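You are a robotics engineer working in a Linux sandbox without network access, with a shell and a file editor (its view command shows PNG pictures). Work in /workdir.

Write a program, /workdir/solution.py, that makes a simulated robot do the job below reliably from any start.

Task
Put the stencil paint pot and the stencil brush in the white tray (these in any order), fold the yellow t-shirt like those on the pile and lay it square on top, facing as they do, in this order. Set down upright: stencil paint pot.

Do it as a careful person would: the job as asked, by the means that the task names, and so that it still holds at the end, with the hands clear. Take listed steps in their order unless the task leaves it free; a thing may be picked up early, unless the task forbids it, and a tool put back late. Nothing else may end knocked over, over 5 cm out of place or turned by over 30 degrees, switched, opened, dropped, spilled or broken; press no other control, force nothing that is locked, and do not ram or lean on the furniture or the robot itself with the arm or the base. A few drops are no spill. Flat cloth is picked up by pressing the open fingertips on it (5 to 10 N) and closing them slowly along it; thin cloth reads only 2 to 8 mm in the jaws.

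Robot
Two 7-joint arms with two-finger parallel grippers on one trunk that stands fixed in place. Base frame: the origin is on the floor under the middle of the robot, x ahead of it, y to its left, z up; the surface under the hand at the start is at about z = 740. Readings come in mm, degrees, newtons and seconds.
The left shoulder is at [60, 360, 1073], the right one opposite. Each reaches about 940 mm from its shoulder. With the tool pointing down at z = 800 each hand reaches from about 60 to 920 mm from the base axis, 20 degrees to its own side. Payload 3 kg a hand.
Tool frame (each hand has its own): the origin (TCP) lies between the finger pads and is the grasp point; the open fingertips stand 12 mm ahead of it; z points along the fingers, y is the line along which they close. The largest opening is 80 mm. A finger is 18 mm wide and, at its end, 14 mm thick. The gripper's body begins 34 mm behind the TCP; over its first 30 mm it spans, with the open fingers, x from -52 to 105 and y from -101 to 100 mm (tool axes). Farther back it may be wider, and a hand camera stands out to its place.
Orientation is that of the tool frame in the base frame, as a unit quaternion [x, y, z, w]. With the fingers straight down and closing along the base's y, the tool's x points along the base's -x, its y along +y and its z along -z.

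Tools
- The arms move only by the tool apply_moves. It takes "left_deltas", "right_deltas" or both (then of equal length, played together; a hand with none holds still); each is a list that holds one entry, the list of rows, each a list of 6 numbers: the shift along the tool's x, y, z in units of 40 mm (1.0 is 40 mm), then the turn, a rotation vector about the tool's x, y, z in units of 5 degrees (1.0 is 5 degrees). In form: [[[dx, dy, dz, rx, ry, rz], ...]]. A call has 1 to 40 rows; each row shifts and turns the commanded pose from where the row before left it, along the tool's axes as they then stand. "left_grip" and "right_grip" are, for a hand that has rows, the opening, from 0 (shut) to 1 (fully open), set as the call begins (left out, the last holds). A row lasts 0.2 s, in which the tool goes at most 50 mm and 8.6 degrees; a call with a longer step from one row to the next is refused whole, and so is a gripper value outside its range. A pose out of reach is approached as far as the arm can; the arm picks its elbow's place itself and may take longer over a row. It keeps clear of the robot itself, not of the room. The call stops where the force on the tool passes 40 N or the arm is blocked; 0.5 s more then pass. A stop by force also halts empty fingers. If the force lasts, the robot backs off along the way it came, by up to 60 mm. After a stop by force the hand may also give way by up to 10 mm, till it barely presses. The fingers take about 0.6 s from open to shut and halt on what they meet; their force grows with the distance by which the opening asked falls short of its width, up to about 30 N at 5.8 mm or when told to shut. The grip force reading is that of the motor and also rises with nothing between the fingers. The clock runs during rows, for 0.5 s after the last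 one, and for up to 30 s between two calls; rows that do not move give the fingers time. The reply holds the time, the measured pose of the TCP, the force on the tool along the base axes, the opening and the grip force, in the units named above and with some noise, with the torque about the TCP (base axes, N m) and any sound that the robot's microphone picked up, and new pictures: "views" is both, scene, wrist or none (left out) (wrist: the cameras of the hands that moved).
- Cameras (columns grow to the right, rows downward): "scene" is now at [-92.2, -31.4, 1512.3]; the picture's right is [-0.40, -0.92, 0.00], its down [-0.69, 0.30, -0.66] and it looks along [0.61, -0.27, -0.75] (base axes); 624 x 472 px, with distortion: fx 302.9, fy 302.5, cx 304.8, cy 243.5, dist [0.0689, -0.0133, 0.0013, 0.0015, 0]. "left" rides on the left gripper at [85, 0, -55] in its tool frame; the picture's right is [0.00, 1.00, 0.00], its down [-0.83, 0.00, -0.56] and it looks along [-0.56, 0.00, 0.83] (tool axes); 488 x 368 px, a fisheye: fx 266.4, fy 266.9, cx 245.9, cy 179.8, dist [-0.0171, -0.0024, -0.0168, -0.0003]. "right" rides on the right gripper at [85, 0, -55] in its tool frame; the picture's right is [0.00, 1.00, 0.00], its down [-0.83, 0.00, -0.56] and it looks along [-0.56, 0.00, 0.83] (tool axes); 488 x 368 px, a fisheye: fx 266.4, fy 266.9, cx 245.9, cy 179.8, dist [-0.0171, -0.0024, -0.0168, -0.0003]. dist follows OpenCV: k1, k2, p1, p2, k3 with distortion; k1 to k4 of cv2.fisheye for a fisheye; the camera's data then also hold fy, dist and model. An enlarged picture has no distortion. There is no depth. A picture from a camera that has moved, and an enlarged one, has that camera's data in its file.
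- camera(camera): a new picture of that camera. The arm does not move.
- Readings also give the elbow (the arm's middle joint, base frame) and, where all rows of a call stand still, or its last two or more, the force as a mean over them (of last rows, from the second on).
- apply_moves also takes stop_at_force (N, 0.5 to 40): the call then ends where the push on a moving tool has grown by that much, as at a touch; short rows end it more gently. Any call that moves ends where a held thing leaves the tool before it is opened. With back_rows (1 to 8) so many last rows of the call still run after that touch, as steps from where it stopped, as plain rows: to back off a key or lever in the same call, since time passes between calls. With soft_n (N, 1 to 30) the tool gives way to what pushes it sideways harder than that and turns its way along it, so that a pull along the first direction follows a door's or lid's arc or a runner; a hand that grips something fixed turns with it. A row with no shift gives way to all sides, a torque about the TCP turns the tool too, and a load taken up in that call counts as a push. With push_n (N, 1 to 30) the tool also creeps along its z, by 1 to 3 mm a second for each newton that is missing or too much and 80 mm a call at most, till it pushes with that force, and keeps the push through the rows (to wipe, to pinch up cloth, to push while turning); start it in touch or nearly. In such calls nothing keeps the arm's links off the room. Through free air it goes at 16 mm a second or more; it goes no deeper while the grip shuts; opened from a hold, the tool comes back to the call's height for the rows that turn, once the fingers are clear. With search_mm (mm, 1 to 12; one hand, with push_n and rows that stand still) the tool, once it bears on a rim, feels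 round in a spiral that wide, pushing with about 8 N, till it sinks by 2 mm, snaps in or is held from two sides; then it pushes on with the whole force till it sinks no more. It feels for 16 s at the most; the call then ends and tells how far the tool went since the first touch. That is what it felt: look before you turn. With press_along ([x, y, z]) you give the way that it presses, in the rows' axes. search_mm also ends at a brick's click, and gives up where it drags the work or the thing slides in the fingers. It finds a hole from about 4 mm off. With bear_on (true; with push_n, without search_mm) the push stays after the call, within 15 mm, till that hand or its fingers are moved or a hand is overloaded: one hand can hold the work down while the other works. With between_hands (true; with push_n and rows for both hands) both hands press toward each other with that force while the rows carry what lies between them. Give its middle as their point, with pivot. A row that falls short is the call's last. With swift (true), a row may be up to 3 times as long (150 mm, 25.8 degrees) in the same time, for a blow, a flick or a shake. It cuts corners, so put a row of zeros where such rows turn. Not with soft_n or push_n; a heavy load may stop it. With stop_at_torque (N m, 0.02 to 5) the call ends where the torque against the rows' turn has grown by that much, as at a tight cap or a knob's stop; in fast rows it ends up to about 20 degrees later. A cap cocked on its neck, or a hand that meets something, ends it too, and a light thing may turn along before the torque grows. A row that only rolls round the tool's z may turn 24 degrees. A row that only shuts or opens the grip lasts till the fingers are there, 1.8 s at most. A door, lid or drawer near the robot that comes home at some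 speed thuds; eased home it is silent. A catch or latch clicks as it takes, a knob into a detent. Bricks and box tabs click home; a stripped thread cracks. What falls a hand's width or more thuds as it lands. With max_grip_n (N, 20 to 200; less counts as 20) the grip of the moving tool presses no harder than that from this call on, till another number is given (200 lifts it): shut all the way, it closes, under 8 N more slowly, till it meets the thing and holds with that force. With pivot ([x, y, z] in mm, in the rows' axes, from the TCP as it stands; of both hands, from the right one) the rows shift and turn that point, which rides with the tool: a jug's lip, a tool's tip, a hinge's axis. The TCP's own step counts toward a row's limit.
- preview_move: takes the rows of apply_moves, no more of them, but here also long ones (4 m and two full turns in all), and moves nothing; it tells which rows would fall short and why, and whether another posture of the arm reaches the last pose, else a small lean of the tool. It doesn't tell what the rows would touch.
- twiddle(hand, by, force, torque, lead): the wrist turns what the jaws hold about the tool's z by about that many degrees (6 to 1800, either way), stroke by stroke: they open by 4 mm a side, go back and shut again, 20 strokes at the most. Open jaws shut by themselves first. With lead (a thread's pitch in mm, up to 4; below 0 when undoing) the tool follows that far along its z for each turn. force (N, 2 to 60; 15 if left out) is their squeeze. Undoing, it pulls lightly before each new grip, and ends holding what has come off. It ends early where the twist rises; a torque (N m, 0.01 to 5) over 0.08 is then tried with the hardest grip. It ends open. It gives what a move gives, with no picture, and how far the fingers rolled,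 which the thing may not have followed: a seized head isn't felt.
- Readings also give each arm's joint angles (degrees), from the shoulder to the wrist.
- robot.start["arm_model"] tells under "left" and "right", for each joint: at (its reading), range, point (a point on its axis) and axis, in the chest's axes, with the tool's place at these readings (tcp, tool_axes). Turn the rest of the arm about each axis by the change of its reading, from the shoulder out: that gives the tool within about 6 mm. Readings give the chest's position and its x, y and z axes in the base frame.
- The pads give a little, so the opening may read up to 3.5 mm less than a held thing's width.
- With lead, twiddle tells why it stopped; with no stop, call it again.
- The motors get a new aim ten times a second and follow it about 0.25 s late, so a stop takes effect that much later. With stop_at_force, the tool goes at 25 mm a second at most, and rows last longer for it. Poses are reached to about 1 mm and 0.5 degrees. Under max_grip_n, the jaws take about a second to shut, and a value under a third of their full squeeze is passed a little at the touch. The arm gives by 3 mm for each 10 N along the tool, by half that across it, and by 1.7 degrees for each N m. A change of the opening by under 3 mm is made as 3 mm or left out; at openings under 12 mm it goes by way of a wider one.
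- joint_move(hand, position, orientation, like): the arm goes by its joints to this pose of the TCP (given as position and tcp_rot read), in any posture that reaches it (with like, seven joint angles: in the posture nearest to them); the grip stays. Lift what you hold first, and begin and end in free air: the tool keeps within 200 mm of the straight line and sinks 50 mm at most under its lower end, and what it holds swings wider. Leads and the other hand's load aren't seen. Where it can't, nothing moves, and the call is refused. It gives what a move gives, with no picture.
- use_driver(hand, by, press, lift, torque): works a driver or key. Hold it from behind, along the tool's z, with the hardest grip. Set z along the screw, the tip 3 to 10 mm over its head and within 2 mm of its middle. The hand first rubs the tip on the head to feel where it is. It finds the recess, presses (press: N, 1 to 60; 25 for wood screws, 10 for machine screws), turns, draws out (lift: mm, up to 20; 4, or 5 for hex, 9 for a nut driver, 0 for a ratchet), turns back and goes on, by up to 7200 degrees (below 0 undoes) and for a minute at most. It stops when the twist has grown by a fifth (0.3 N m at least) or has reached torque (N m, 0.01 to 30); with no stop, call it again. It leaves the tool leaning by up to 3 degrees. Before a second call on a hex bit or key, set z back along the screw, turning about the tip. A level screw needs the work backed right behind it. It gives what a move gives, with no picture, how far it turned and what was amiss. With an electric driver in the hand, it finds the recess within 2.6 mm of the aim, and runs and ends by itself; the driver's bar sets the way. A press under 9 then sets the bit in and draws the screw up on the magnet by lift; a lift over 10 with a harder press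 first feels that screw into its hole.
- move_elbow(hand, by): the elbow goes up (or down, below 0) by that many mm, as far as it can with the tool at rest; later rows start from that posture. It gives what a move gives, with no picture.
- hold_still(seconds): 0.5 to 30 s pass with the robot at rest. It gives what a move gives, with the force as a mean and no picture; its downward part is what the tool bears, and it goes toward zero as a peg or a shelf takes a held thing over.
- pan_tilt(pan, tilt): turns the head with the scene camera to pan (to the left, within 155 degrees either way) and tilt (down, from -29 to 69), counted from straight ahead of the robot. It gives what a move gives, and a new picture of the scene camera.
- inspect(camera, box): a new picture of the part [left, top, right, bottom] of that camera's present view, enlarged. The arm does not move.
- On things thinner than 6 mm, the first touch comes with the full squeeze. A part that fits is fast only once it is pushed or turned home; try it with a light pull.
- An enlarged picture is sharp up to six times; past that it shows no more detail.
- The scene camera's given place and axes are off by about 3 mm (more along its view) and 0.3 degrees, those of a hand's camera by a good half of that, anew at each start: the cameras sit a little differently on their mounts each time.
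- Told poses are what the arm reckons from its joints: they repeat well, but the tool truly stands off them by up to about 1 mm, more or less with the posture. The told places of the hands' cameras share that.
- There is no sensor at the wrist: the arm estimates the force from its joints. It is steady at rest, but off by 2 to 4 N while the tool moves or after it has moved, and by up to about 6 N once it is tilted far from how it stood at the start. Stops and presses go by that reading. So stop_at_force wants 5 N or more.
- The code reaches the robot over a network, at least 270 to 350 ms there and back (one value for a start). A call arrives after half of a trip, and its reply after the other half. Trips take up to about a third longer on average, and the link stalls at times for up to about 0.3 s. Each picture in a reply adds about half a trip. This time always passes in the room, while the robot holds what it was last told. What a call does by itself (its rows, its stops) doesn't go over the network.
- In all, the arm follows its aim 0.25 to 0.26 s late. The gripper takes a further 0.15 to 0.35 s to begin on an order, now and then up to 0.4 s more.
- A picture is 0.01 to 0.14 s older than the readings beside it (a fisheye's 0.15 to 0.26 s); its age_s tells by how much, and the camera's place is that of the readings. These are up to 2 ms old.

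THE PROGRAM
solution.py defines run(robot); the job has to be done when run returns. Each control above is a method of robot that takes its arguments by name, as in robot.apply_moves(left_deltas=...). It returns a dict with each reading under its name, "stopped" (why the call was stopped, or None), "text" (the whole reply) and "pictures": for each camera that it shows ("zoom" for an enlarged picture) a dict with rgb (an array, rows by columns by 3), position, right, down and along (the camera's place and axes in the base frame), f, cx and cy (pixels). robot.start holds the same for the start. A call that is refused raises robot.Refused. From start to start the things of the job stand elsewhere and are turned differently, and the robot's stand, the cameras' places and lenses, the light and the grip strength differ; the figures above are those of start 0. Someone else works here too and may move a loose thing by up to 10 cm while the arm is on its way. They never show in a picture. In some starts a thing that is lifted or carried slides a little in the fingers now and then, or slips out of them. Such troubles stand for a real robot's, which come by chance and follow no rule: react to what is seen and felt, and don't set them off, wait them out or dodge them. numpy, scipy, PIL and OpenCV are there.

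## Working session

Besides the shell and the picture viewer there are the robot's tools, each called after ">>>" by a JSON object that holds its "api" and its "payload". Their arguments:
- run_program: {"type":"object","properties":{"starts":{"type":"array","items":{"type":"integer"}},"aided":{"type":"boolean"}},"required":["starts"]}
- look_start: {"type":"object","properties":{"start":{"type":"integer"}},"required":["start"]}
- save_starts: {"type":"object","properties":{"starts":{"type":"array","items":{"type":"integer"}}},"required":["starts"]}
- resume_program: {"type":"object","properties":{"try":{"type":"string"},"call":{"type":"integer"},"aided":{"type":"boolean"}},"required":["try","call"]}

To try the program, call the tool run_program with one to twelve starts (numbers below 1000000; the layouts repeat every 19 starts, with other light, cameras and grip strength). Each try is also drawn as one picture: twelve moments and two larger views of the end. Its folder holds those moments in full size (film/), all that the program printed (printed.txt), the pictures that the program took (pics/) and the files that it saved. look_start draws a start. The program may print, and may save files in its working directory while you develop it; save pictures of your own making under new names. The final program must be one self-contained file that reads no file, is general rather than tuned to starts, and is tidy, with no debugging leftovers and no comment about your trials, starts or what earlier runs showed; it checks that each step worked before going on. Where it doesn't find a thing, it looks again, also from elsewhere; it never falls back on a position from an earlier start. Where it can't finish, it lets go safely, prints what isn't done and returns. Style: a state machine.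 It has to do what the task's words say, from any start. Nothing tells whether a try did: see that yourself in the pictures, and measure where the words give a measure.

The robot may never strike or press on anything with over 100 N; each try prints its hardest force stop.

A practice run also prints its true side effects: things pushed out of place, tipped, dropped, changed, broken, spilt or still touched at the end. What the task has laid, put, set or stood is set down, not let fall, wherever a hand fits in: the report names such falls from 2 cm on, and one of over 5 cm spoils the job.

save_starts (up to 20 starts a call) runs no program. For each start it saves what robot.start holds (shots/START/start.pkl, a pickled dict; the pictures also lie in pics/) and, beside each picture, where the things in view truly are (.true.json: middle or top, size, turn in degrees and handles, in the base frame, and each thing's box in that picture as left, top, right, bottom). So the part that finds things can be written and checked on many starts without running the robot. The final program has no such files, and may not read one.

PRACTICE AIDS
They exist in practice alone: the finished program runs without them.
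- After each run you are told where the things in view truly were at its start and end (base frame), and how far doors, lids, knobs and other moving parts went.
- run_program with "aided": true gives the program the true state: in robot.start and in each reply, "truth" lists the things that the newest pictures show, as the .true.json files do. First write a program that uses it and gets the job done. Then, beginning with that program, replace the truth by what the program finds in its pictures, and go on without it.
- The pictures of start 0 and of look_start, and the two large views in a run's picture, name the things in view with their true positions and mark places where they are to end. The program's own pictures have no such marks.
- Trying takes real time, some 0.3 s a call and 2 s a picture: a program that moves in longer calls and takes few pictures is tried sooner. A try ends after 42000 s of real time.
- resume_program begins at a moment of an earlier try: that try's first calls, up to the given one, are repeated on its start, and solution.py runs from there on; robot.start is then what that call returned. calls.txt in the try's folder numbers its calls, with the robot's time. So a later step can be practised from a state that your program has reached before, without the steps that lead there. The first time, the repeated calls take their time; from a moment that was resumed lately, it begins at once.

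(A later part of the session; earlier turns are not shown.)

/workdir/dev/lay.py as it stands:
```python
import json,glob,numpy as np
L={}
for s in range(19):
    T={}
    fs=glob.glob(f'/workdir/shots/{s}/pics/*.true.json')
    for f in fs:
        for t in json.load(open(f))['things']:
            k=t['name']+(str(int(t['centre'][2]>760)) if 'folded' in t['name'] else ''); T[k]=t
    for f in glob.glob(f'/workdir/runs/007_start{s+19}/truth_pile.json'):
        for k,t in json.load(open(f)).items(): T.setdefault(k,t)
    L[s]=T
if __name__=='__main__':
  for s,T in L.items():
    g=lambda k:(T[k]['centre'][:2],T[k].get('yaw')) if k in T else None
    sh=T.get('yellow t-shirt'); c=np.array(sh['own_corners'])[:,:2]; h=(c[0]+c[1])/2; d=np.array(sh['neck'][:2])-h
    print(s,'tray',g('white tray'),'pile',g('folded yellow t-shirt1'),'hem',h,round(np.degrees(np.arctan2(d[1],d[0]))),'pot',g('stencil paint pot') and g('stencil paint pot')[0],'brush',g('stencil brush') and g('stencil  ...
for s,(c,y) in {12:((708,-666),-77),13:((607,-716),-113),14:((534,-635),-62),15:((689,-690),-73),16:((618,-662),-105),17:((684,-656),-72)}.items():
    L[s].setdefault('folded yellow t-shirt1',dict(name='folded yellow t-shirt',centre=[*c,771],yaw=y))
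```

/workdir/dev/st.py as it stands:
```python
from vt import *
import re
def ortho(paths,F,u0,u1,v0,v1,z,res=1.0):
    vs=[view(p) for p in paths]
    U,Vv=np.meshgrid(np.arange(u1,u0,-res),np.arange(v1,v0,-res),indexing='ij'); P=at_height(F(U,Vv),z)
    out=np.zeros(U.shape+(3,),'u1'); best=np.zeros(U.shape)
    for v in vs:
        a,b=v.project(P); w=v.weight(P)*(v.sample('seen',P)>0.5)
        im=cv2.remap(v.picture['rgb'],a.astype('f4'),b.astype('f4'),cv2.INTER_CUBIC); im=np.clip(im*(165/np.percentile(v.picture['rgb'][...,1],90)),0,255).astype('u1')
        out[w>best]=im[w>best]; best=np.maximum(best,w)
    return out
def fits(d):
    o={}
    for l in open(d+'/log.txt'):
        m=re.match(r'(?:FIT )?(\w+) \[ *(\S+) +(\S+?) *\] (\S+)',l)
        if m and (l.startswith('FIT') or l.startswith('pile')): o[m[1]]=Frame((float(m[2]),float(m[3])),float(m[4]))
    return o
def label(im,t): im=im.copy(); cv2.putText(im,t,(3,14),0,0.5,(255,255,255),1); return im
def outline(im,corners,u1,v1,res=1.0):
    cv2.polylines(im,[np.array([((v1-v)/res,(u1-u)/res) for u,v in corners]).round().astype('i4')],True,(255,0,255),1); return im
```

```bash
cd /workdir/dev; cat x2.py; cat w_log.py; cat t35.py; cat t36.py; cat t24.py; cat vt.py
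```

```text
K = (START - 157) % 12
TOW_LEAD = 105.0 if K % 2 else 135.0
FLAT = K % 3 != 2
def zoom(s, p, tag):
    a = s.arms
    v = View(a.call('camera', camera='left')['pictures']['left'], True); x, y = v.project(p); w = int(np.clip(266*230/length(p-v.position), 45, 130))
    x, y = int(np.clip(x, w, 487-w)), int(np.clip(y, w, 367-w)); a.call('inspect', camera='left', box=[x-w, y-w, x+w, y+w]); log('ZOOM', tag)
def neck(s, tag):
    t = TRUTH['yellow t-shirt']; p = s.arms.pose('right')
    log('NECK', tag, 'hand', s.pile.local(p[:2]), p[2], wrap(p[3]-90-s.pile.angle+90)-90, 'centre', s.pile.local(t['centre'][:2]), 'neck', s.pile.local(t['neck'][:2]), t['neck'][2], 'top', t['top_z'])
def x_tow(self):
    s = self; arms, at, end = self.arms, self.at_edge, self.tow_way[-1]
    log('VARIANT', K, TOW_LEAD, FLAT)
    off = arms.pose('right')[:2] - self.tow_way[0].origin
    way = [Frame(frame.origin + off * max(0, 1 - i / 12), frame.angle) for i, frame in enumerate(self.tow_way)]
    W = [at(f, 0, max(self.tow_height(f), 0 if FLAT else TABLE+70), -15) for f in way]
    neck(s, 'roll'); n = len(W); cuts = [2, min(10, n-16), n-13, n-9, n-6, n-3, n]
    for i, j in zip(cuts, cuts[1:]):
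        rep = arms.move(*W[i:j], step=32); arms.call('camera', camera='right'); neck(s, n-j)
    self.release(30)
    self.begin_again = self.check_pile
    arms.move(at(end, 12, PILE_TOP + 70, -10), at(end, 0, 950))
    arms.untwist('right')
    return self.check_pile
x_tow.__name__ = 'tow'; Job.tow = x_tow; wrap_state('tow')
def HOOK(s, name, nxt):
    if name == 'check_pile': neck(s, 'end')
    return nxt


# ---- development wrapper
import os, time, traceback
T0 = time.time(); LOG = open('log.txt', 'w'); START = int(os.getcwd().split('start')[-1]); TRUTH = {}
def log(*a): print(*[np.round(x, 1) if isinstance(x, (np.ndarray, float)) else x for x in a], file=LOG, flush=True)
def fr(F): return f'{F.origin.round(1)} {F.angle:.1f}'
_call = Arms.call
def call(s, name, **k):
    rep = _call(s, name, **k); st = s.state; s.n = getattr(s, 'n', 0)+1
    for t in rep.get('truth', None) or []: TRUTH[t['name']+(str(int(t['centre'][2] > 760)) if 'folded' in t['name'] else '')] = t
    hs = [h for h in HANDS if h+'_deltas' in k or k.get('hand') == h]
    log('  ', s.n, name[:5], 't', st['t'], 'w%.0f' % (time.time()-T0), *[f"| {h[0]} {' '.join('%.0f' % x for x in s.pose(h))} F{st[h+'_contact_force'][2]} gap {st[h+'_finger_gap']} q {np.round(st[h+'_joint angles'])[[0, 1, 2, 4, 5]].astype(int)} el {np.round(st[h+'_elbow'][1:]).astype(int)}" for h in hs], 'STOP '+rep['stopped'][:70] if rep.get('stopped') else '', *rep.get('pictures', {}))
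    for l in rep['text'].split('\n'):
        if any(w in l for w in ('reach', 'short', 'sound', 'heard')): log('   NOTE', l)
    return rep
Arms.call = call
_fit = Fit.__init__
def fit_init(s, *a, **k): _fit(s, *a, **k); log('   fit', fr(s.frame), s.sizes, 'agree %.2f' % s.agreement)
Fit.__init__ = fit_init
_find = find_item
def find_item(view, item, *a):
    f = _find(view, item, *a); t = TRUTH.get(item.name)
    log('   item', item.name, f and (f.upright, fr(f.frame)), 'truth', t and (t['centre'], t['tilt']), 'ERR %.1f' % length(f.frame.origin-t['centre'][:2]) if f and t else '')
    return f
def wrap_state(name):
    inner = getattr(Job, name)
    def state(s):
        log('STATE', name)
        try: nxt = inner(s)
        except (Setback, Trouble) as e: log('RAISED', repr(e)); log('TRUTH', TRUTH.get('yellow t-shirt')); raise
        if name == 'check_first_side': log('FIT A', fr(s.shirt))
        if name == 'check_second_side': log('FIT B', fr(s.strip))
        if name == 'check_fold': log('FIT package', fr(s.shirt)); log('pile', fr(s.pile)); log('tow start', fr(s.tow_start))
        if name == 'check_tray': log('tray', fr(s.tray), TRUTH.get('white tray', {}).get('centre'))
        if name in ('check_second_side', 'check_fold', 'line_up', 'check_pile'): log('TRUTH', TRUTH.get('yellow t-shirt'))
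        return HOOK(s, name, nxt)
    state.__name__ = name; setattr(Job, name, state)
for _n in 'look_around look_for_item pick_up roll_clear stand_up put_in_tray check_tray prepare_fold draw_nearer fold_first_side check_first_side fold_second_side check_second_side fold_hem check_fold line_up turn_over tow check_pile'.split(): wrap_state(_n)
def HOOK(s, name, nxt): return nxt
def run(robot):
    try: Job(robot).run()
    except Exception as e: log(traceback.format_exc()); print('ERROR', repr(e)[:100])
from st import *
import ast,sys
for d in sorted(glob.glob(f'/workdir/runs/{sys.argv[1]}_*')):
    Ls=open(d+'/log.txt').read().split('\n'); P=fits(d)['pile']
    i=[k for k,l in enumerate(Ls) if l.startswith('STATE turn_over')][0]
    t=ast.literal_eval([l for l in Ls[:i] if l.startswith('TRUTH {')][-1][6:])
    f=[l for l in Ls[:i] if l.startswith('   fit') and '[]' not in l][-1]; n=[float(x) for x in re.findall(r'-?\d+\.?\d*',f)]; S=Frame(n[:2],n[2])
    A=[Ls[k-1] for k,l in enumerate(Ls) if l.startswith('FIT A')][0]; B=[Ls[k-1] for k,l in enumerate(Ls) if l.startswith('FIT B')][-1]
    g=[l for l in Ls[i:] if re.match(r'\s+\d+ apply',l)]; pin=[l for l in g if float(re.search(r'gap (\S+)',l)[1])<10][0]; pp=[float(x) for x in pin.split('| r ')[1].split()[:4]]
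    N=[[float(x) for x in re.findall(r'-?\d+\.?\d*',l.split('hand')[1])] for l in Ls if l.startswith('NECK')]
    r=N[0]; H=Frame(r[:2],r[3]); e=ast.literal_eval([l for l in Ls if l.startswith('TRUTH {')][-1][6:]) if 0 else None
    print(d[-3:],'A',A.split('[')[2].split(']')[0],'B',B.split('[')[2].split(']')[0],'size',n[3:5],'| before neck',S.local(t['neck'][:2]).round(),'centre',S.local(t['centre'][:2]).round(),'pinch v %.0f'%S.local(pp[:2])[1],re.search(r'gap (\S+)',pin)[1],'| roll neck',H.local(r[6:8]).round(),'centre',H.local(r[4:6]).round(),'| end neck',N[-1][6:8],'centre',N[-1][4:6])
from st import *
import ast,sys
for run in sys.argv[1:]:
  for d in sorted(glob.glob(f'/workdir/runs/{run}_*')):
    Ls=open(d+'/log.txt').read().split('\n')
    def at(tag):
        i=[k for k,l in enumerate(Ls) if l.startswith(tag)][0]; t=ast.literal_eval([l for l in Ls[i:] if l.startswith('TRUTH {')][0][6:]); return t
    F=fits(d); i=[k for k,l in enumerate(Ls) if l.startswith('FIT package')][0]; n=[float(x) for x in re.findall(r'-?\d+\.?\d*',Ls[i])]; S=Frame(n[:2],n[2])
    A=[Ls[k-1] for k,l in enumerate(Ls) if l.startswith('FIT A')][0]; B=[Ls[k-1] for k,l in enumerate(Ls) if l.startswith('FIT B')][-1]
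    tb,tp=at('FIT B'),at('FIT package')
    print(d[-3:],'A',A.split('[')[2].split(']')[0],'| B',B.split('[')[2].split(']')[0],'| strip neck in A %.0f, in B %.0f'%(F['A'].local(tb['neck'][:2])[1],F['B'].local(tb['neck'][:2])[1]),'corners in A',F['A'].local(np.array(tb['corners'])[:,:2]).round().astype(int).tolist(),'| pack neck %.0f'%S.local(tp['neck'][:2])[1])
# final state sheet: ortho of last right picture in the pile frame
from st import *
import sys
run=sys.argv[1]; ims=[]
for d in sorted(glob.glob(f'/workdir/runs/{run}_*')):
    if len(sys.argv)>2 and d.split('start')[-1] not in sys.argv[2:]: continue
    F=fits(d).get('pile')
    if F is None: continue
    P=sorted(glob.glob(d+'/pics/*_right.png'))
    im=ortho([P[-1]],F,-165,165,-150,150,800,res=1.0)
    ims.append(label(outline(im,rectangle(FOLDED),165,150),d.split('start')[-1]))
sheet(ims,4 if len(ims)>6 else 3,w=330)
import json,glob,sys,time
from PIL import Image
src=''.join(open(f'/workdir/dev/{n}.py').read() for n in ('p0_head','p1_arms','p2_see','p3_find','p4_fold'))
DBG=0
exec(src)
def load(path):
    d=json.load(open(path.replace('.png','.json'))); d['rgb']=np.array(Image.open(path).convert('RGB')); return d
def view(path): return View(load(path), on_hand=('left.png' in path or 'right.png' in path))
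def labels(v):
    o=np.zeros(v.clear.shape+(3,),'u1')
    for n,c in (('seen',(90,90,90)),('table',(0,110,110)),('yellow',(255,220,0)),('wood',(170,90,30)),('red',(255,0,0)),('white',(255,255,255))): o[v.masks[n]>0]=c
    return o
def draw(v,pts,z,im=None,c=(255,0,255)):
    im=v.picture['rgb'].copy() if im is None else im
    a,b=v.project(at_height(pts,z) if np.shape(pts)[-1]==2 else pts)
    for x,y in zip(a.ravel(),b.ravel()): cv2.circle(im,(int(round(x)),int(round(y))),1,c,-1)
    return im
def sheet(ims,cols,out='/tmp/m.png',w=488):
    ims=[cv2.resize(i,(w,int(i.shape[0]*w/i.shape[1])),interpolation=cv2.INTER_AREA if i.shape[1]>w else cv2.INTER_CUBIC) for i in ims]; h=max(i.shape[0] for i in ims)
    W=np.zeros((h*((len(ims)+cols-1)//cols),w*cols,3),'u1')
    for k,i in enumerate(ims): W[(k//cols)*h:(k//cols)*h+i.shape[0],(k%cols)*w:(k%cols+1)*w]=i
    Image.fromarray(W).save(out)
def tframe(t):
    c = np.array(t['own_corners'])[:, :2]; h = (c[0]+c[1])/2
    return Frame(h, bearing(np.array(t['neck'][:2])-h))
```

```bash
cd /workdir/dev; python3 t35.py 027; echo; python3 t36.py 021 027 | cut -c1-200; echo; for d in ../runs/027_start*; do echo $d; grep -E "^(NECK|VARIANT)" $d/log.txt; done | cut -c1-140 | head -120
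```

```text
157 A 95.9 78.9 B 187.4 182.3 440.1 size [213.6, 186.7] | before neck [100.   9.] centre [-9.  4.] pinch v 1 3.8 | roll neck [-172.    7.] centre [-67.   3.] | end neck [104.9, -16.4] centre [-9.2, -6.7]
158 A 89.4 96.9 B 183.6 170.  440.6 size [217.6, 184.0] | before neck [96. 18.] centre [-9.  2.] pinch v -0 4.2 | roll neck [-126.   12.] centre [-46.  -1.] | end neck [105.2, -8.4] centre [-12.6, 2.5]
159 A 94.5 79.9 B 185.8 180.7 440.2 size [221.2, 184.7] | before neck [100.   2.] centre [-8. -0.] pinch v 0 3.8 | roll neck [-202.   -7.] centre [-80.  -3.] | end neck [109.2, 1.0] centre [2.6, -4.9]
160 A 89.1 96.8 B 182.1 172.2 440.7 size [217.7, 184.7] | before neck [97.  9.] centre [-9. -1.] pinch v 0 4.6 | roll neck [-184.   26.] centre [-69.   3.] | end neck [101.5, -32.0] centre [-10.4, -11.0]
161 A 84.1 93.9 B 183.3 174.2 439.  size [217.0, 189.0] | before neck [96. 10.] centre [-11.  -2.] pinch v 0 4.9 | roll neck [-159.   10.] centre [-62.  -3.] | end neck [85.2, -27.9] centre [-18.0, -6.9]
162 A 93.3 84.2 B 187.7 189.2 442.  size [222.6, 192.1] | before neck [101.   3.] centre [-10.   2.] pinch v -0 3.1 | roll neck [-194.    4.] centre [-82.   0.] | end neck [111.5, -10.1] centre [-1.0, -6.1]
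163 A 85.2 96.5 B 186.5 172.  443.5 size [219.6, 188.8] | before neck [98. 11.] centre [-10.  -1.] pinch v 1 4.4 | roll neck [-179.    9.] centre [-65.  -1.] | end neck [99.1, -25.7] centre [-11.9, -7.6]
164 A 96.2 78.2 B 186.1 185.5 445.7 size [219.6, 192.4] | before neck [98.  3.] centre [-12.   1.] pinch v 1 4.3 | roll neck [-159.  -13.] centre [-44.  -3.] | end neck [106.7, -9.4] centre [-12.4, -8.8]
165 A 92.  98.8 B 180.  178.4 447.1 size [219.7, 184.4] | before neck [101.  13.] centre [-9.  2.] pinch v -0 4.1 | roll neck [-169.   27.] centre [-62.   5.] | end neck [101.2, -51.9] centre [-11.2, -19.5]
166 A 88.4 98.7 B 176.3 175.3 440.5 size [223.4, 184.4] | before neck [101.  14.] centre [-8.  2.] pinch v 0 5.0 | roll neck [-181.   27.] centre [-70.   2.] | end neck [103.6, -40.7] centre [-9.2, -13.9]
167 A 93.7 87.3 B 184.5 185.9 439.  size [216.6, 188.6] | before neck [98.  9.] centre [-9.  1.] pinch v 1 4.0 | roll neck [-187.   13.] centre [-74.   2.] | end neck [100.5, -50.7] centre [-9.0, -22.1]
168 A 92.8 98.3 B 186.5 180.4 440.5 size [218.4, 189.1] | before neck [99.  9.] centre [-7. -2.] pinch v -1 3.6 | roll neck [-158.   16.] centre [-68.   1.] | end neck [93.3, -19.3] centre [-6.2, -4.0]

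133 A 92.5 76.2 | B 186.7 185.3 439.4 | strip neck in A 26, in B -3 corners in A [[2, -66], [430, -44], [441, 77], [1, 109]] | pack neck 6
134 A 92.8 76.5 | B 187.3 183.1 440.1 | strip neck in A 24, in B -3 corners in A [[6, -74], [431, -46], [427, 86], [-2, 103]] | pack neck 3
135 A 94.  77.7 | B 180.9 180.3 439.8 | strip neck in A 28, in B 2 corners in A [[0, -67], [420, -49], [437, 76], [-1, 103]] | pack neck 2
136 A 82.4 91.3 | B 184.5 169.1 440.3 | strip neck in A 19, in B 6 corners in A [[6, -64], [417, -65], [431, 89], [3, 115]] | pack neck -2
137 A 84.  91.1 | B 178.6 175.1 441.9 | strip neck in A 15, in B 2 corners in A [[1, -59], [427, -57], [427, 94], [1, 111]] | pack neck 0
138 A 92.5 90.7 | B 188.8 176.8 444.9 | strip neck in A 17, in B 5 corners in A [[5, -72], [432, -55], [430, 95], [6, 108]] | pack neck 8
139 A 94.3 80.7 | B 194.9 182.2 441.  | strip neck in A 27, in B 0 corners in A [[7, -75], [431, -44], [442, 77], [0, 105]] | pack neck 2
140 A 87.4 83.3 | B 190.6 180.9 439.6 | strip neck in A 23, in B -1 corners in A [[2, -67], [430, -48], [428, 98], [3, 114]] | pack neck -5
141 A 88.4 87.  | B 192.5 181.6 444.4 | strip neck in A 23, in B 1 corners in A [[6, -70], [428, -55], [427, 93], [3, 111]] | pack neck 3
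142 A 88.8 85.5 | B 190.9 177.4 445.8 | strip neck in A 21, in B -2 corners in A [[5, -69], [426, -57], [431, 102], [3, 113]] | pack neck -1
143 A 89.3 89.7 | B 190.  180.2 442.8 | strip neck in A 15, in B -0 corners in A [[1, -70], [414, -68], [427, 95], [0, 117]] | pack neck -0
144 A 87.  87.3 | B 185.  175.9 434.8 | strip neck in A 18, in B -0 corners in A [[-3, -62], [416, -57], [424, 97], [2, 112]] | pack neck 2
157 A 95.9 78.9 | B 187.4 182.3 440.1 | strip neck in A 23, in B 3 corners in A [[1, -73], [418, -64], [413, 96], [-4, 102]] | pack neck 8
158 A 89.4 96.9 | B 183.6 170.  440.6 | strip neck in A 23, in B 9 corners in A [[4, -74], [420, -64], [430, 94], [2, 105]] | pack neck 18
159 A 94.5 79.9 | B 185.8 180.7 440.2 | strip neck in A 25, in B 2 corners in A [[6, -68], [420, -62], [443, 75], [1, 107]] | pack neck 2
160 A 89.1 96.8 | B 182.1 172.2 440.7 | strip neck in A 19, in B 9 corners in A [[-1, -68], [415, -69], [429, 89], [1, 111]] | pack neck 11
161 A 84.1 93.9 | B 183.3 174.2 439.  | strip neck in A 18, in B 8 corners in A [[0, -64], [415, -66], [425, 94], [7, 119]] | pack neck 10
162 A 93.3 84.2 | B 187.7 189.2 442.  | strip neck in A 16, in B -2 corners in A [[1, -71], [418, -68], [421, 91], [1, 111]] | pack neck -0
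163 A 85.2 96.5 | B 186.5 172.  443.5 | strip neck in A 17, in B 9 corners in A [[2, -69], [419, -69], [431, 87], [3, 113]] | pack neck 12
164 A 96.2 78.2 | B 186.1 185.5 445.7 | strip neck in A 22, in B -2 corners in A [[3, -69], [426, -57], [409, 106], [2, 110]] | pack neck 2
165 A 92.  98.8 | B 180.  178.4 447.1 | strip neck in A 14, in B 6 corners in A [[-2, -68], [422, -68], [427, 90], [-1, 101]] | pack neck 14
166 A 88.4 98.7 | B 176.3 175.3 440.5 | strip neck in A 20, in B 14 corners in A [[3, -66], [415, -74], [446, 71], [1, 101]] | pack neck 12
167 A 93.7 87.3 | B 184.5 185.9 439.  | strip neck in A 25, in B 3 corners in A [[10, -73], [422, -62], [439, 77], [0, 98]] | pack neck 6
168 A 92.8 98.3 | B 186.5 180.4 440.5 | strip neck in A 12, in B 6 corners in A [[3, -73], [417, -76], [428, 92], [0, 105]] | pack neck 10

../runs/027_start157
VARIANT 0 135.0 True
NECK roll hand [ 65.2 465.2] 820.6 7.6 centre [ -1.8 458.8] neck [-105.9  449.1] 750.0 top 830.0
NECK 33 hand [227.9 366.2] 807.7 -25.0 centre [175.9 411.9] neck [ 83.3 471.9] 742.0 top 832.0
NECK 13 hand [216.1 -36. ] 846.9 -103.7 centre [239.8  17.8] neck [287.8 114.1] 742.0 top 853.0
NECK 9 hand [105.9 -54.2] 846.6 -138.5 centre [162.4 -23.3] neck [259.8  24.9] 742.0 top 852.0
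NECK 6 hand [ 26.7 -20.9] 846.8 -166.3 centre [104.4 -23.7] neck [211.1 -26.7] 742.0 top 852.0
NECK 3 hand [-36.5  -1.1] 834.0 -177.9 centre [ 47.9 -11.6] neck [142.8 -27.2] 753.0 top 839.0
NECK 0 hand [-96.6   0.4] 812.5 -179.8 centre [-9.  -7.7] neck [104.9 -16.4] 783.0 top 819.0
NECK end hand [-32.6 -27.5] 1049.3 -50.6 centre [-9.2 -6.7] neck [104.9 -16.4] 783.0 top 811.0
../runs/027_start158
VARIANT 1 105.0 True
NECK roll hand [-58.1 588.7] 820.3 -9.2 centre [-104.   595.5] neck [-180.9  620.3] 743.0 top 832.0
NECK 36 hand [ 84.9 487.9] 807.6 -32.7 centre [ 47. 536.] neck [-26.1 626.5] 742.0 top 833.0
NECK 13 hand [112.2  58.2] 846.4 -93.5 centre [142.3 107.4] neck [207.7 199.2] 742.0 top 857.0
NECK 9 hand [ 94.4 -14.2] 847.1 -98.8 centre [135.2  37.9] neck [216.5 110.8] 742.0 top 857.0
NECK 6 hand [ 39.9 -36.4] 847.9 -125.0 centre [100.    4.8] neck [196.5  52.5] 742.0 top 855.0
NECK 3 hand [-34.5 -15.5] 834.5 -161.7 centre [42.9  2.4] neck [139.3  12.1] 757.0 top 846.0
NECK 0 hand [-96.    0.5] 811.5 -179.6 centre [-11.6   2.8] neck [105.9  -7.2] 790.0 top 824.0
NECK end hand [-37.3 -18.9] 1049.0 -62.9 centre [-12.6   2.5] neck [105.2  -8.4] 786.0 top 815.0
../runs/027_start159
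VARIANT 2 135.0 False
NECK roll hand [278.2 295.4] 821.1 -64.5 centre [241.2 366.5] neck [185.1 474.3] 742.0 top 833.0
NECK 21 hand [283.2 114.4] 813.4 -84.3 centre [271.6 197.5] neck [254.3 317.5] 742.0 top 825.0
NECK 13 hand [215.6 -35.1] 846.3 -106.6 centre [231.5  28.2] neck [260.6 141.4] 742.0 top 849.0
NECK 9 hand [106.4 -54.5] 847.9 -139.8 centre [163.5 -15.8] neck [260.6  51.7] 742.0 top 847.0
NECK 6 hand [ 26. -21.] 846.2 -167.0 centre [111.8 -18.5] neck [218.6  -2.5] 742.0 top 845.0
NECK 3 hand [-35.7  -0. ] 834.2 -178.5 centre [58.6 -8.8] neck [149.6  -6. ] 742.0 top 832.0
NECK 0 hand [-96.2   1.2] 811.9 -179.8 centre [ 1.7 -4.8] neck [109.1   0. ] 773.0 top 823.0
NECK end hand [-41.6  -4.8] 1049.3 -83.5 centre [ 2.6 -4.9] neck [109.2   1. ] 774.0 top 822.0
../runs/027_start160
VARIANT 3 105.0 True
NECK roll hand [144.  422.9] 821.0 -28.8 centre [ 85.2 459.2] neck [ -4.4 533.9] 742.0 top 829.0
NECK 27 hand [241.9 270.3] 793.7 -56.4 centre [217.7 341.8] neck [184.5 452.9] 742.0 top 818.0
NECK 13 hand [196.3  -7.5] 846.6 -105.7 centre [225.7  37.9] neck [288.6 125.2] 742.0 top 856.0
NECK 9 hand [100.2 -36.1] 846.8 -139.3 centre [156.4  -9.9] neck [260.6  21.6] 742.0 top 854.0
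NECK 6 hand [ 24.9 -15.4] 846.9 -166.1 centre [101.8 -15.8] neck [206.3 -24.6] 742.0 top 854.0
NECK 3 hand [-35.1   0.7] 833.9 -178.5 centre [ 46.9 -10.7] neck [135.5 -30.3] 758.0 top 840.0
NECK 0 hand [-96.3  -0.3] 812.1 -179.7 centre [-10.4 -11. ] neck [101.5 -32. ] 783.0 top 823.0
../runs/027_start161
VARIANT 4 135.0 True
NECK roll hand [293.  291.2] 818.3 -81.6 centre [281.3 351.7] neck [279.5 449.9] 745.0 top 829.0
NECK 21 hand [275.7 115. ] 816.1 -93.0 centre [283.4 174.4] neck [306.9 275.9] 742.0 top 830.0
NECK 13 hand [215.6 -34.8] 847.2 -107.6 centre [247.7  -4.8] neck [307.8  70.4] 742.0 top 872.0
NECK 9 hand [105.7 -55.3] 847.3 -140.2 centre [157.4 -37.5] neck [253.9 -22.4] 742.0 top 859.0
NECK 6 hand [ 25.8 -20.4] 846.5 -166.9 centre [ 93.8 -24.2] neck [185.1 -43.1] 742.0 top 857.0
NECK 3 hand [-35.2   0.2] 833.8 -178.6 centre [ 38.  -10.1] neck [133.3 -35.5] 771.0 top 844.0
NECK 0 hand [-96.3   0.3] 812.7 -180.0 centre [-18.   -6.9] neck [ 85.2 -27.9] 784.0 top 828.0
../runs/027_start162
VARIANT 5 105.0 False
NECK roll hand [274.8 318.9] 820.2 -93.0 centre [279.5 401. ] neck [288.8 512.4] 742.0 top 835.0
NECK 21 hand [244.8 144.2] 809.7 -99.3 centre [259.  229.1] neck [280.7 343.3] 742.0 top 825.0
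NECK 13 hand [194.2  -6.8] 846.3 -107.9 centre [212.   52.8] neck [249.2 155.9] 742.0 top 846.0
NECK 9 hand [100.1 -35.7] 847.6 -140.2 centre [159.2   3.4] neck [252.   61.7] 742.0 top 846.0
NECK 6 hand [ 25.5 -14.4] 846.5 -166.8 centre [109.8  -9. ] neck [217.5   1.9] 742.0 top 852.0
NECK 3 hand [-36.5  -0.9] 834.1 -178.3 centre [54.8 -6. ] neck [139.2 -11.2] 743.0 top 845.0
NECK 0 hand [-95.5   0. ] 812.8 -179.7 centre [-1.  -6.1] neck [111.5 -10.1] 780.0 top 829.0
NECK end hand [-39.9  12.2] 1049.6 -107.4 centre [-1.  -6.1] neck [111.5 -10.1] 780.0 top 816.0
../runs/027_start163
VARIANT 6 135.0 True
NECK roll hand [275.5 302.7] 818.1 -57.5 centre [239.5 357.4] neck [187.  458.6] 742.0 top 831.0
NECK 21 hand [285.  116.6] 819.5 -81.1 centre [288.  179.9] neck [293.7 290.9] 742.0 top 838.0
NECK 13 hand [215.1 -34.9] 846.8 -106.6 centre [243.6   6.5] neck [302.3  94.6] 742.0 top 861.0
NECK 9 hand [106.6 -54.7] 846.4 -140.2 centre [156.5 -27. ] neck [256.4   8.3] 742.0 top 858.0
NECK 6 hand [ 25.9 -21. ] 846.7 -166.5 centre [ 98.8 -22.5] neck [200.4 -33.1] 742.0 top 856.0
NECK 3 hand [-35.9   0.3] 833.3 -178.5 centre [ 43.1 -10.3] neck [133.7 -31.5] 759.0 top 845.0
NECK 0 hand [-95.6   0.1] 812.1 -179.6 centre [-11.9  -7.6] neck [ 99.1 -25.7] 783.0 top 830.0
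../runs/027_start164
VARIANT 7 105.0 True
NECK roll hand [193.3 311.6] 819.7 -47.4 centre [161.4 342.5] neck [ 76.1 420.3] 742.0 top 828.0
NECK 20 hand [233.7 143.9] 837.7 -75.1 centre [233.3 194.9] neck [200.7 304.4] 742.0 top 860.0
NECK 13 hand [190.7   9.7] 847.6 -100.6 centre [220.5  50. ] neck [251.2 157.8] 742.0 top 871.0
NECK 9 hand [106.6 -35.2] 846.5 -130.0 centre [162.  -10.1] neck [261.5  45.4] 742.0 top 856.0
NECK 6 hand [ 28.8 -25.5] 846.8 -158.0 centre [102.2 -19.6] neck [207.7   0.6] 742.0 top 857.0
NECK 3 hand [-35.8  -0.8] 833.1 -176.9 centre [ 44.7 -11.1] neck [142.9 -12.8] 753.0 top 847.0
NECK 0 hand [-95.5  -0.6] 812.8 -180.2 centre [-11.4  -9.1] neck [106.5 -10.3] 783.0 top 837.0
NECK end hand [-42.8  -5.2] 1050.1 -83.7 centre [-12.4  -8.8] neck [106.7  -9.4] 783.0 top 825.0
../runs/027_start165
VARIANT 8 135.0 False
NECK roll hand [  6.2 519.8] 820.6 1.6 centre [-56.3 523.3] neck [-163.5  541.7] 747.0 top 830.0
NECK 34 hand [165.8 418.4] 810.6 -26.2 centre [127.9 472.9] neck [ 53.6 566.6] 742.0 top 845.0
NECK 13 hand [207.5  -1.8] 848.5 -91.9 centre [236.5  44.5] neck [298.7 139.7] 742.0 top 860.0
NECK 9 hand [125.2 -55.2] 846.4 -119.0 centre [172.4 -15.3] neck [270.8  41.4] 742.0 top 855.0
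NECK 6 hand [ 37.7 -47. ] 846.7 -147.9 centre [111.2 -35.3] neck [218.4 -29.6] 742.0 top 855.0
NECK 3 hand [-35.7  -9. ] 834.4 -173.2 centre [ 45.4 -25.6] neck [141.1 -50.3] 759.0 top 843.0
NECK 0 hand [-96.  -0.] 811.8 -180.2 centre [-11.2 -19.5] neck [101.2 -51.9] 784.0 top 821.0
../runs/027_start166
VARIANT 9 105.0 True
NECK roll hand [265.5 323.6] 820.9 -86.9 centre [264.1 393.2] neck [282.8 505.8] 747.0 top 827.0
NECK 21 hand [245.8 145.4] 807.4 -96.1 centre [259.  217.5] neck [299.5 326.3] 742.0 top 814.0
NECK 13 hand [194.3  -6. ] 846.9 -108.0 centre [214.1  43.9] neck [271.2 137. ] 742.0 top 852.0
NECK 9 hand [ 99.7 -35.9] 847.5 -140.0 centre [157.4  -8.4] neck [262.6  22.3] 742.0 top 852.0
NECK 6 hand [ 26.3 -15.6] 846.4 -166.6 centre [105.2 -18.8] neck [212.2 -31.2] 742.0 top 854.0
NECK 3 hand [-36.   0.] 834.3 -178.1 centre [ 47.2 -12.5] neck [136.2 -28.8] 756.0 top 846.0
NECK 0 hand [-96.1  -0.2] 811.9 -180.3 centre [ -9.2 -13.9] neck [103.6 -40.7] 783.0 top 830.0
../runs/027_start167
VARIANT 10 135.0 True
NECK roll hand [230.  300.5] 819.6 -58.0 centre [192.6 363.9] neck [142.2 466. ] 742.0 top 826.0
NECK 19 hand [244.1 116.5] 840.5 -81.5 centre [253.4 172.4] neck [259.5 280.6] 742.0 top 852.0
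NECK 13 hand [204.9  -1.1] 847.6 -98.2 centre [239.   44.8] neck [286.7 141.9] 742.0 top 863.0
NECK 9 hand [125.1 -55.8] 844.8 -122.0 centre [183.3 -24.6] neck [276.8  31.7] 742.0 top 855.0
NECK 6 hand [ 37.5 -47.5] 847.5 -149.4 centre [112.  -40.8] neck [217.6 -35.5] 742.0 top 852.0
NECK 3 hand [-36.3  -8.4] 833.6 -173.9 centre [ 46.7 -28.4] neck [136.8 -51.8] 751.0 top 844.0
NECK 0 hand [-95.4   0.2] 811.8 -180.2 centre [ -9.  -22.1] neck [100.5 -50.7] 783.0 top 830.0
../runs/027_start168
VARIANT 11 105.0 False
NECK roll hand [ 81.3 452.6] 822.0 -10.9 centre [ 14.7 466.1] neck [-70.7 497.7] 745.0 top 831.0
NECK 30 hand [215.1 328.7] 809.1 -40.5 centre [170.9 387.5] neck [104.4 479.2] 742.0 top 834.0
NECK 13 hand [194.  -6.] 848.4 -105.9 centre [219.7  49.4] neck [278.6 141.2] 742.0 top 852.0
NECK 9 hand [100.3 -36.5] 846.4 -139.2 centre [158.2   1.5] neck [260.4  40.8] 742.0 top 848.0
NECK 6 hand [ 25.2 -15.8] 847.0 -166.5 centre [106.9  -8.3] neck [212.8 -12.6] 742.0 top 855.0
NECK 3 hand [-35.5  -0.1] 834.0 -178.0 centre [52.7 -3.4] neck [153.5 -19.5] 742.0 top 848.0
NECK 0 hand [-95.8  -0.3] 812.3 -179.9 centre [-6.2 -4. ] neck [ 93.3 -19.3] 742.0 top 834.0
```

```bash
cd /workdir/dev; rm -f /tmp/m.png; python3 t24.py 027; cp /tmp/m.png /tmp/m027.png; cat st.py; cat t26.py; cat mock.py
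```

```text
from vt import *
import re
def ortho(paths,F,u0,u1,v0,v1,z,res=1.0):
    vs=[view(p) for p in paths]
    U,Vv=np.meshgrid(np.arange(u1,u0,-res),np.arange(v1,v0,-res),indexing='ij'); P=at_height(F(U,Vv),z)
    out=np.zeros(U.shape+(3,),'u1'); best=np.zeros(U.shape)
    for v in vs:
        a,b=v.project(P); w=v.weight(P)*(v.sample('seen',P)>0.5)
        im=cv2.remap(v.picture['rgb'],a.astype('f4'),b.astype('f4'),cv2.INTER_CUBIC); im=np.clip(im*(165/np.percentile(v.picture['rgb'][...,1],90)),0,255).astype('u1')
        out[w>best]=im[w>best]; best=np.maximum(best,w)
    return out
def fits(d):
    o={}
    for l in open(d+'/log.txt'):
        m=re.match(r'(?:FIT )?(\w+) \[ *(\S+) +(\S+?) *\] (\S+)',l)
        if m and (l.startswith('FIT') or l.startswith('pile')): o[m[1]]=Frame((float(m[2]),float(m[3])),float(m[4]))
    return o
def label(im,t): im=im.copy(); cv2.putText(im,t,(3,14),0,0.5,(255,255,255),1); return im
def outline(im,corners,u1,v1,res=1.0):
    cv2.polylines(im,[np.array([((v1-v)/res,(u1-u)/res) for u,v in corners]).round().astype('i4')],True,(255,0,255),1); return im
from st import *
from lay import L
import sys,pickle,time
class R: pass
ims=[]
import vt
if len(sys.argv)>1: exec(sys.argv[1],vt.__dict__)
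for k in range(19):
    r=R(); r.start=pickle.load(open(f'/workdir/shots/{k}/start.pkl','rb')); a=Arms(r)
    t=L[k]['folded yellow t-shirt1']; P=Frame(t['centre'][:2],wrap(t['yaw']+90)); t=L[k]['white tray']; T=Frame(t['centre'][:2],t['yaw'])
    ob=np.r_[tray_walls(T),[[*(T.origin+(5,-30)),21,796],[*(T.origin+(0,48)),13,828]]]
    t0=time.time(); S,way=plan_tow(a,Frame((520,-130),-56),225,P,ob,230); t0=time.time()-t0
    im=np.zeros((480,300,3),'u1')
    def pl(p,c,cl=False): cv2.polylines(im,[np.array([((x-250)/2.6,(250-y)/2.6) for x,y in p]).round().astype('i4')],cl,c,1)
    pl(P.place(rectangle(FOLDED)),(255,255,0),True); pl(T.place(rectangle(TRAY)),(255,255,255),True); pl(S.place(rectangle(FOLDED)),(0,255,255),True); pl([f.origin for f in way],(255,0,0))
    for g in way[::2]: pl([g(0,0),g(-30,0)],(0,255,0))
    uv=P.local([f.origin for f in way])
    cv2.putText(im,f'{k} U{uv[uv[:,1]<120,0].max():.0f} O{uv[:,1].min():.0f} h{S.angle:.0f} {t0:.1f}s',(3,470),0,0.6,(255,255,255),1); ims.append(im)
sheet(ims,7,w=220)
"""Kinematic stand-in for the robot: follows rows, checks limits, draws flat pictures."""
import sys, os, pickle, copy, numpy as np, cv2, runpy
from scipy.spatial.transform import Rotation as Rot
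sys.path.insert(0,'/workdir/dev')
import kin, vt
from lay import L
class Refused(Exception): pass
class Mock:
    Refused = Refused
    def __init__(s, k):
        s.start = pickle.load(open(f'/workdir/shots/{k%19}/start.pkl','rb')); s.T = copy.deepcopy(L[k%19])
        s.T.setdefault('folded yellow t-shirt1', dict(name='folded yellow t-shirt', centre=[650,-700,771], yaw=-90))
        s.start['truth'] = list(s.T.values()); s.st = {k: v for k, v in s.start.items() if k != 'pictures'}
        s.p = {h: np.array(s.st[h+'_position'], float) for h in vt.HANDS}; s.R = {h: Rot.from_quat(s.st[h+'_tcp_rot']).as_matrix() for h in vt.HANDS}
        s.q = {h: s.st[h+'_joint angles'] for h in vt.HANDS}; s.n = 0; s.held = {}; s.stage = 0
        s.shirt = vt.tframe(s.T['yellow t-shirt']).place(vt.SHIRT); s.scene = s.start['pictures']['scene']; s.flower = None
        s.pos = {n: np.array(s.T[n]['centre'][:2]+[740.]) for n in ('stencil brush', 'stencil paint pot')}
    def pic(s, c):
        p = dict(s.scene if c == 'scene' else s.start['pictures'][c])
        if c != 'scene':
            R = s.R[c]; p.update(position=s.p[c]+R@[85,0,-55], right=R@[0,1,0], down=R@[-.829,0,-.559], along=R@[-.559,0,.829])
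        im = np.zeros_like(p['rgb']); im[:] = (150,140,120); p['rgb'] = im; v = vt.View.__new__(vt.View); v.picture = p; v.position = np.array(p['position'])
        def fill(P3, col, hull=False):
            a, b = v.project(P3); ok = a > -900; q = np.stack([a, b], -1)[ok]
            if len(q) < 3: return
            q = (q*16).astype('i4'); cv2.fillPoly(im, [cv2.convexHull(q) if hull else q], col, shift=4)
        def poly(c, z): return vt.at_height(vt.along_outline(c)[0], z)
        for x in range(230, 1130, 100):
            for y in range(-1180, 500, 100): fill(poly([(x,y+102),(x+102,y+102),(x+102,y),(x,y)], 740), (70,105,95))
        fill(poly(s.shirt, 743), (180,150,45))
        t = s.T['folded yellow t-shirt1']; F = vt.Frame(t['centre'][:2], t['yaw']+90); c_ = F.place(vt.folded(*vt.FOLDED))
        fill(poly(c_, 762), (180,150,45)); ring = np.array([vt.heading(a) for a in range(0, 360, 15)])
        fill(vt.at_height(F(-66, 0)+40*ring, 782), (170,55,60))
        if s.flower is not None: fill(vt.at_height(s.flower+40*ring, 800), (170,55,60))
        t = s.T['white tray']; c_ = vt.Frame(t['centre'][:2], t['yaw']).place(vt.rectangle(vt.TRAY)); fill(np.r_[poly(c_, 741), poly(c_, 780)], (190,180,162), True)
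        for n, r, h, col in (('stencil brush', 13, 84, (150,105,65)), ('stencil paint pot', 21, 52, (160,45,45))):
            q = s.pos[n]; fill(np.r_[vt.at_height(q[:2]+r*ring, q[2]), vt.at_height(q[:2]+r*ring, q[2]+h)], col, True)
        return p
    def reply(s, cams=()):
        s.n += 1
        for h in vt.HANDS: s.st.update({h+'_position': s.p[h].round(1).tolist(), h+'_tcp_rot': Rot.from_matrix(s.R[h]).as_quat().tolist(), h+'_joint angles': np.round(s.q[h]).tolist(), h+'_elbow': kin.fk(h, s.q[h])[2][3].round().tolist()})
        for n in s.pos: s.T[n]['centre'][:2] = s.pos[n][:2].tolist()
        return dict(s.st, stopped=None, text='', pictures={c: s.pic(c) for c in cams}, truth=list(s.T.values()))
    def pan_tilt(s, pan, tilt):
        a = np.r_[np.cos(np.radians(tilt))*vt.heading(pan), -np.sin(np.radians(tilt))]; r = np.r_[vt.heading(pan-90), 0]
        s.st['head pan, tilt'] = [pan, tilt]; s.scene = dict(s.scene, along=a, right=r, down=np.cross(a, r)); return s.reply(['scene'])
    def camera(s, camera): return s.reply([camera])
    def joint_move(s, hand, position, orientation, like):
        s.p[hand] = np.array(position, float); s.R[hand] = Rot.from_quat(orientation).as_matrix(); old = np.round(s.q[hand])
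        s.q[hand], e = kin.ik(hand, like, s.p[hand], s.R[hand], it=100); s.st['t'] += 2
        if os.environ.get('V'): print('joint_move', s.n+1, hand, old, np.round(s.q[hand]), 'err %.0f' % e)
        return s.reply()
    def hold_still(s, seconds): return s.reply()
    def inspect(s, camera, box): return s.reply()
    def release(s, h):
        w = s.held.pop(h, None)
        if w in s.pos: s.pos[w][2] = 744
        if w != 'cloth' or 'cloth' in s.held.values(): return
        s.stage += 1; l, r = s.p['left'][:2], s.p['right'][:2]; P = s.prog
        if s.stage == 1: s.G = vt.Frame(l, vt.bearing(r-l)).moved(-18, 62); s.shirt = s.G.place(P['one_side_folded'](88, 90))
        if s.stage == 2: s.shirt = s.G.place(P['both_sides_folded'](185, 190, 448))
        if s.stage == 3: s.K = s.G.moved(448-115, 0); s.shirt = s.K.place(P['folded'](229, 189))
        if s.stage >= 4:
            way = vt.bearing(-s.R['right'][:2, 0])-90
            s.K = vt.Frame(r-103*vt.heading(way), way+180); s.shirt = s.K.place(P['folded'](229, 189)); s.flower = s.K(-66, 0)
            s.T['yellow t-shirt'].update(centre=[*s.K(0, 0), 790], neck=[*s.K(100, 0), 790])
    def apply_moves(s, views='none', **k):
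        hs = [h for h in vt.HANDS if h+'_deltas' in k]
        assert len({len(k[h+'_deltas'][0]) for h in hs}) == 1 and 1 <= len(k[hs[0]+'_deltas'][0]) <= 40
        for h in hs:
            g = k.get(h+'_grip')
            if g is not None:
                assert 0 <= g <= 1; s.st[h+'_finger_gap'] = 80*g
                if g > 0: s.release(h)
                else:
                    s.held[h] = next((n for n in s.pos if np.linalg.norm(s.pos[n][:2]-s.p[h][:2]) < 15), 'cloth')
                    s.st[h+'_finger_gap'] = {'cloth': 4.0, 'stencil brush': 23, 'stencil paint pot': 41.6}[s.held[h]]
            p0 = s.p[h].copy(); R0 = s.R[h].copy()
            if g == 0: s.grabbed = p0[:2]
            for row in k[h+'_deltas'][0]:
                assert all(type(x) is float for x in row); row = np.array(row)
                assert np.linalg.norm(row[:3])*40 <= 50 and np.linalg.norm(row[3:])*5 <= 8.6, row
                s.p[h] = s.p[h]+s.R[h]@row[:3]*40; s.R[h] = s.R[h]@Rot.from_rotvec(np.radians(row[3:]*5)).as_matrix()
                s.q[h], e = kin.ik(h, s.q[h], s.p[h], s.R[h])
                el = kin.fk(h, s.q[h])[2][3]; s.worst = max(getattr(s, 'worst', (0,)), (round(el[1]), s.n+1, round(el[2]))); s.low = min(getattr(s, 'low', (9999,)), (round(el[2]), s.n+1, h))
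                if e > 2 or abs(s.q[h][4]) > 100: print('MOCK call', s.n+1, h, s.p[h].round(), 'err %.0f' % e, np.round(s.q[h]))
            if s.held.get(h) in s.pos: s.pos[s.held[h]] += s.p[h]-p0; s.pos[s.held[h]][2] = max(744, s.pos[s.held[h]][2])
            if 'push_n' in k and h not in s.held and s.stage == 0: s.shirt = s.shirt+(s.p[h]-p0)[:2]
            if 'push_n' in k and h not in s.held and s.stage >= 3 and h == 'right':
                turn = vt.wrap(vt.bearing(s.R[h][:2, 0])-vt.bearing(R0[:2, 0])); s.K = vt.Frame(s.p[h][:2]+vt.Frame((0, 0), turn).place(s.K.origin-p0[:2]), s.K.angle+turn); s.shirt = s.K.place(s.prog['folded'](229, 189))
        if os.environ.get('V') == '2': print(s.n+1, *[(s.p[h].round(), np.round(s.q[h])) for h in hs])
        s.st['t'] += 0.2*len(k[hs[0]+'_deltas'][0])+0.8
        if s.stage == 2 and len(s.held) == 2 and s.p['left'][2] > 850 and not hasattr(s, 'dragged'):
            s.dragged = 1; s.G = s.G.moved(-118, 0); s.shirt = s.shirt-118*s.G.u
        return s.reply({'none': [], 'scene': ['scene'], 'wrist': hs, 'both': ['scene']+hs}[views])
if __name__ == '__main__':
    for k in map(int, sys.argv[1:]):
        d = f'/tmp/mock/x_start{k}'; os.makedirs(d, exist_ok=True); os.chdir(d)
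        m = Mock(k); m.prog = runpy.run_path('/workdir/solution.py'); m.prog['run'](m); print('start', k, 'calls', m.n, 't %.0f' % m.st['t'], 'elbow y', m.worst, 'z', m.low)
```

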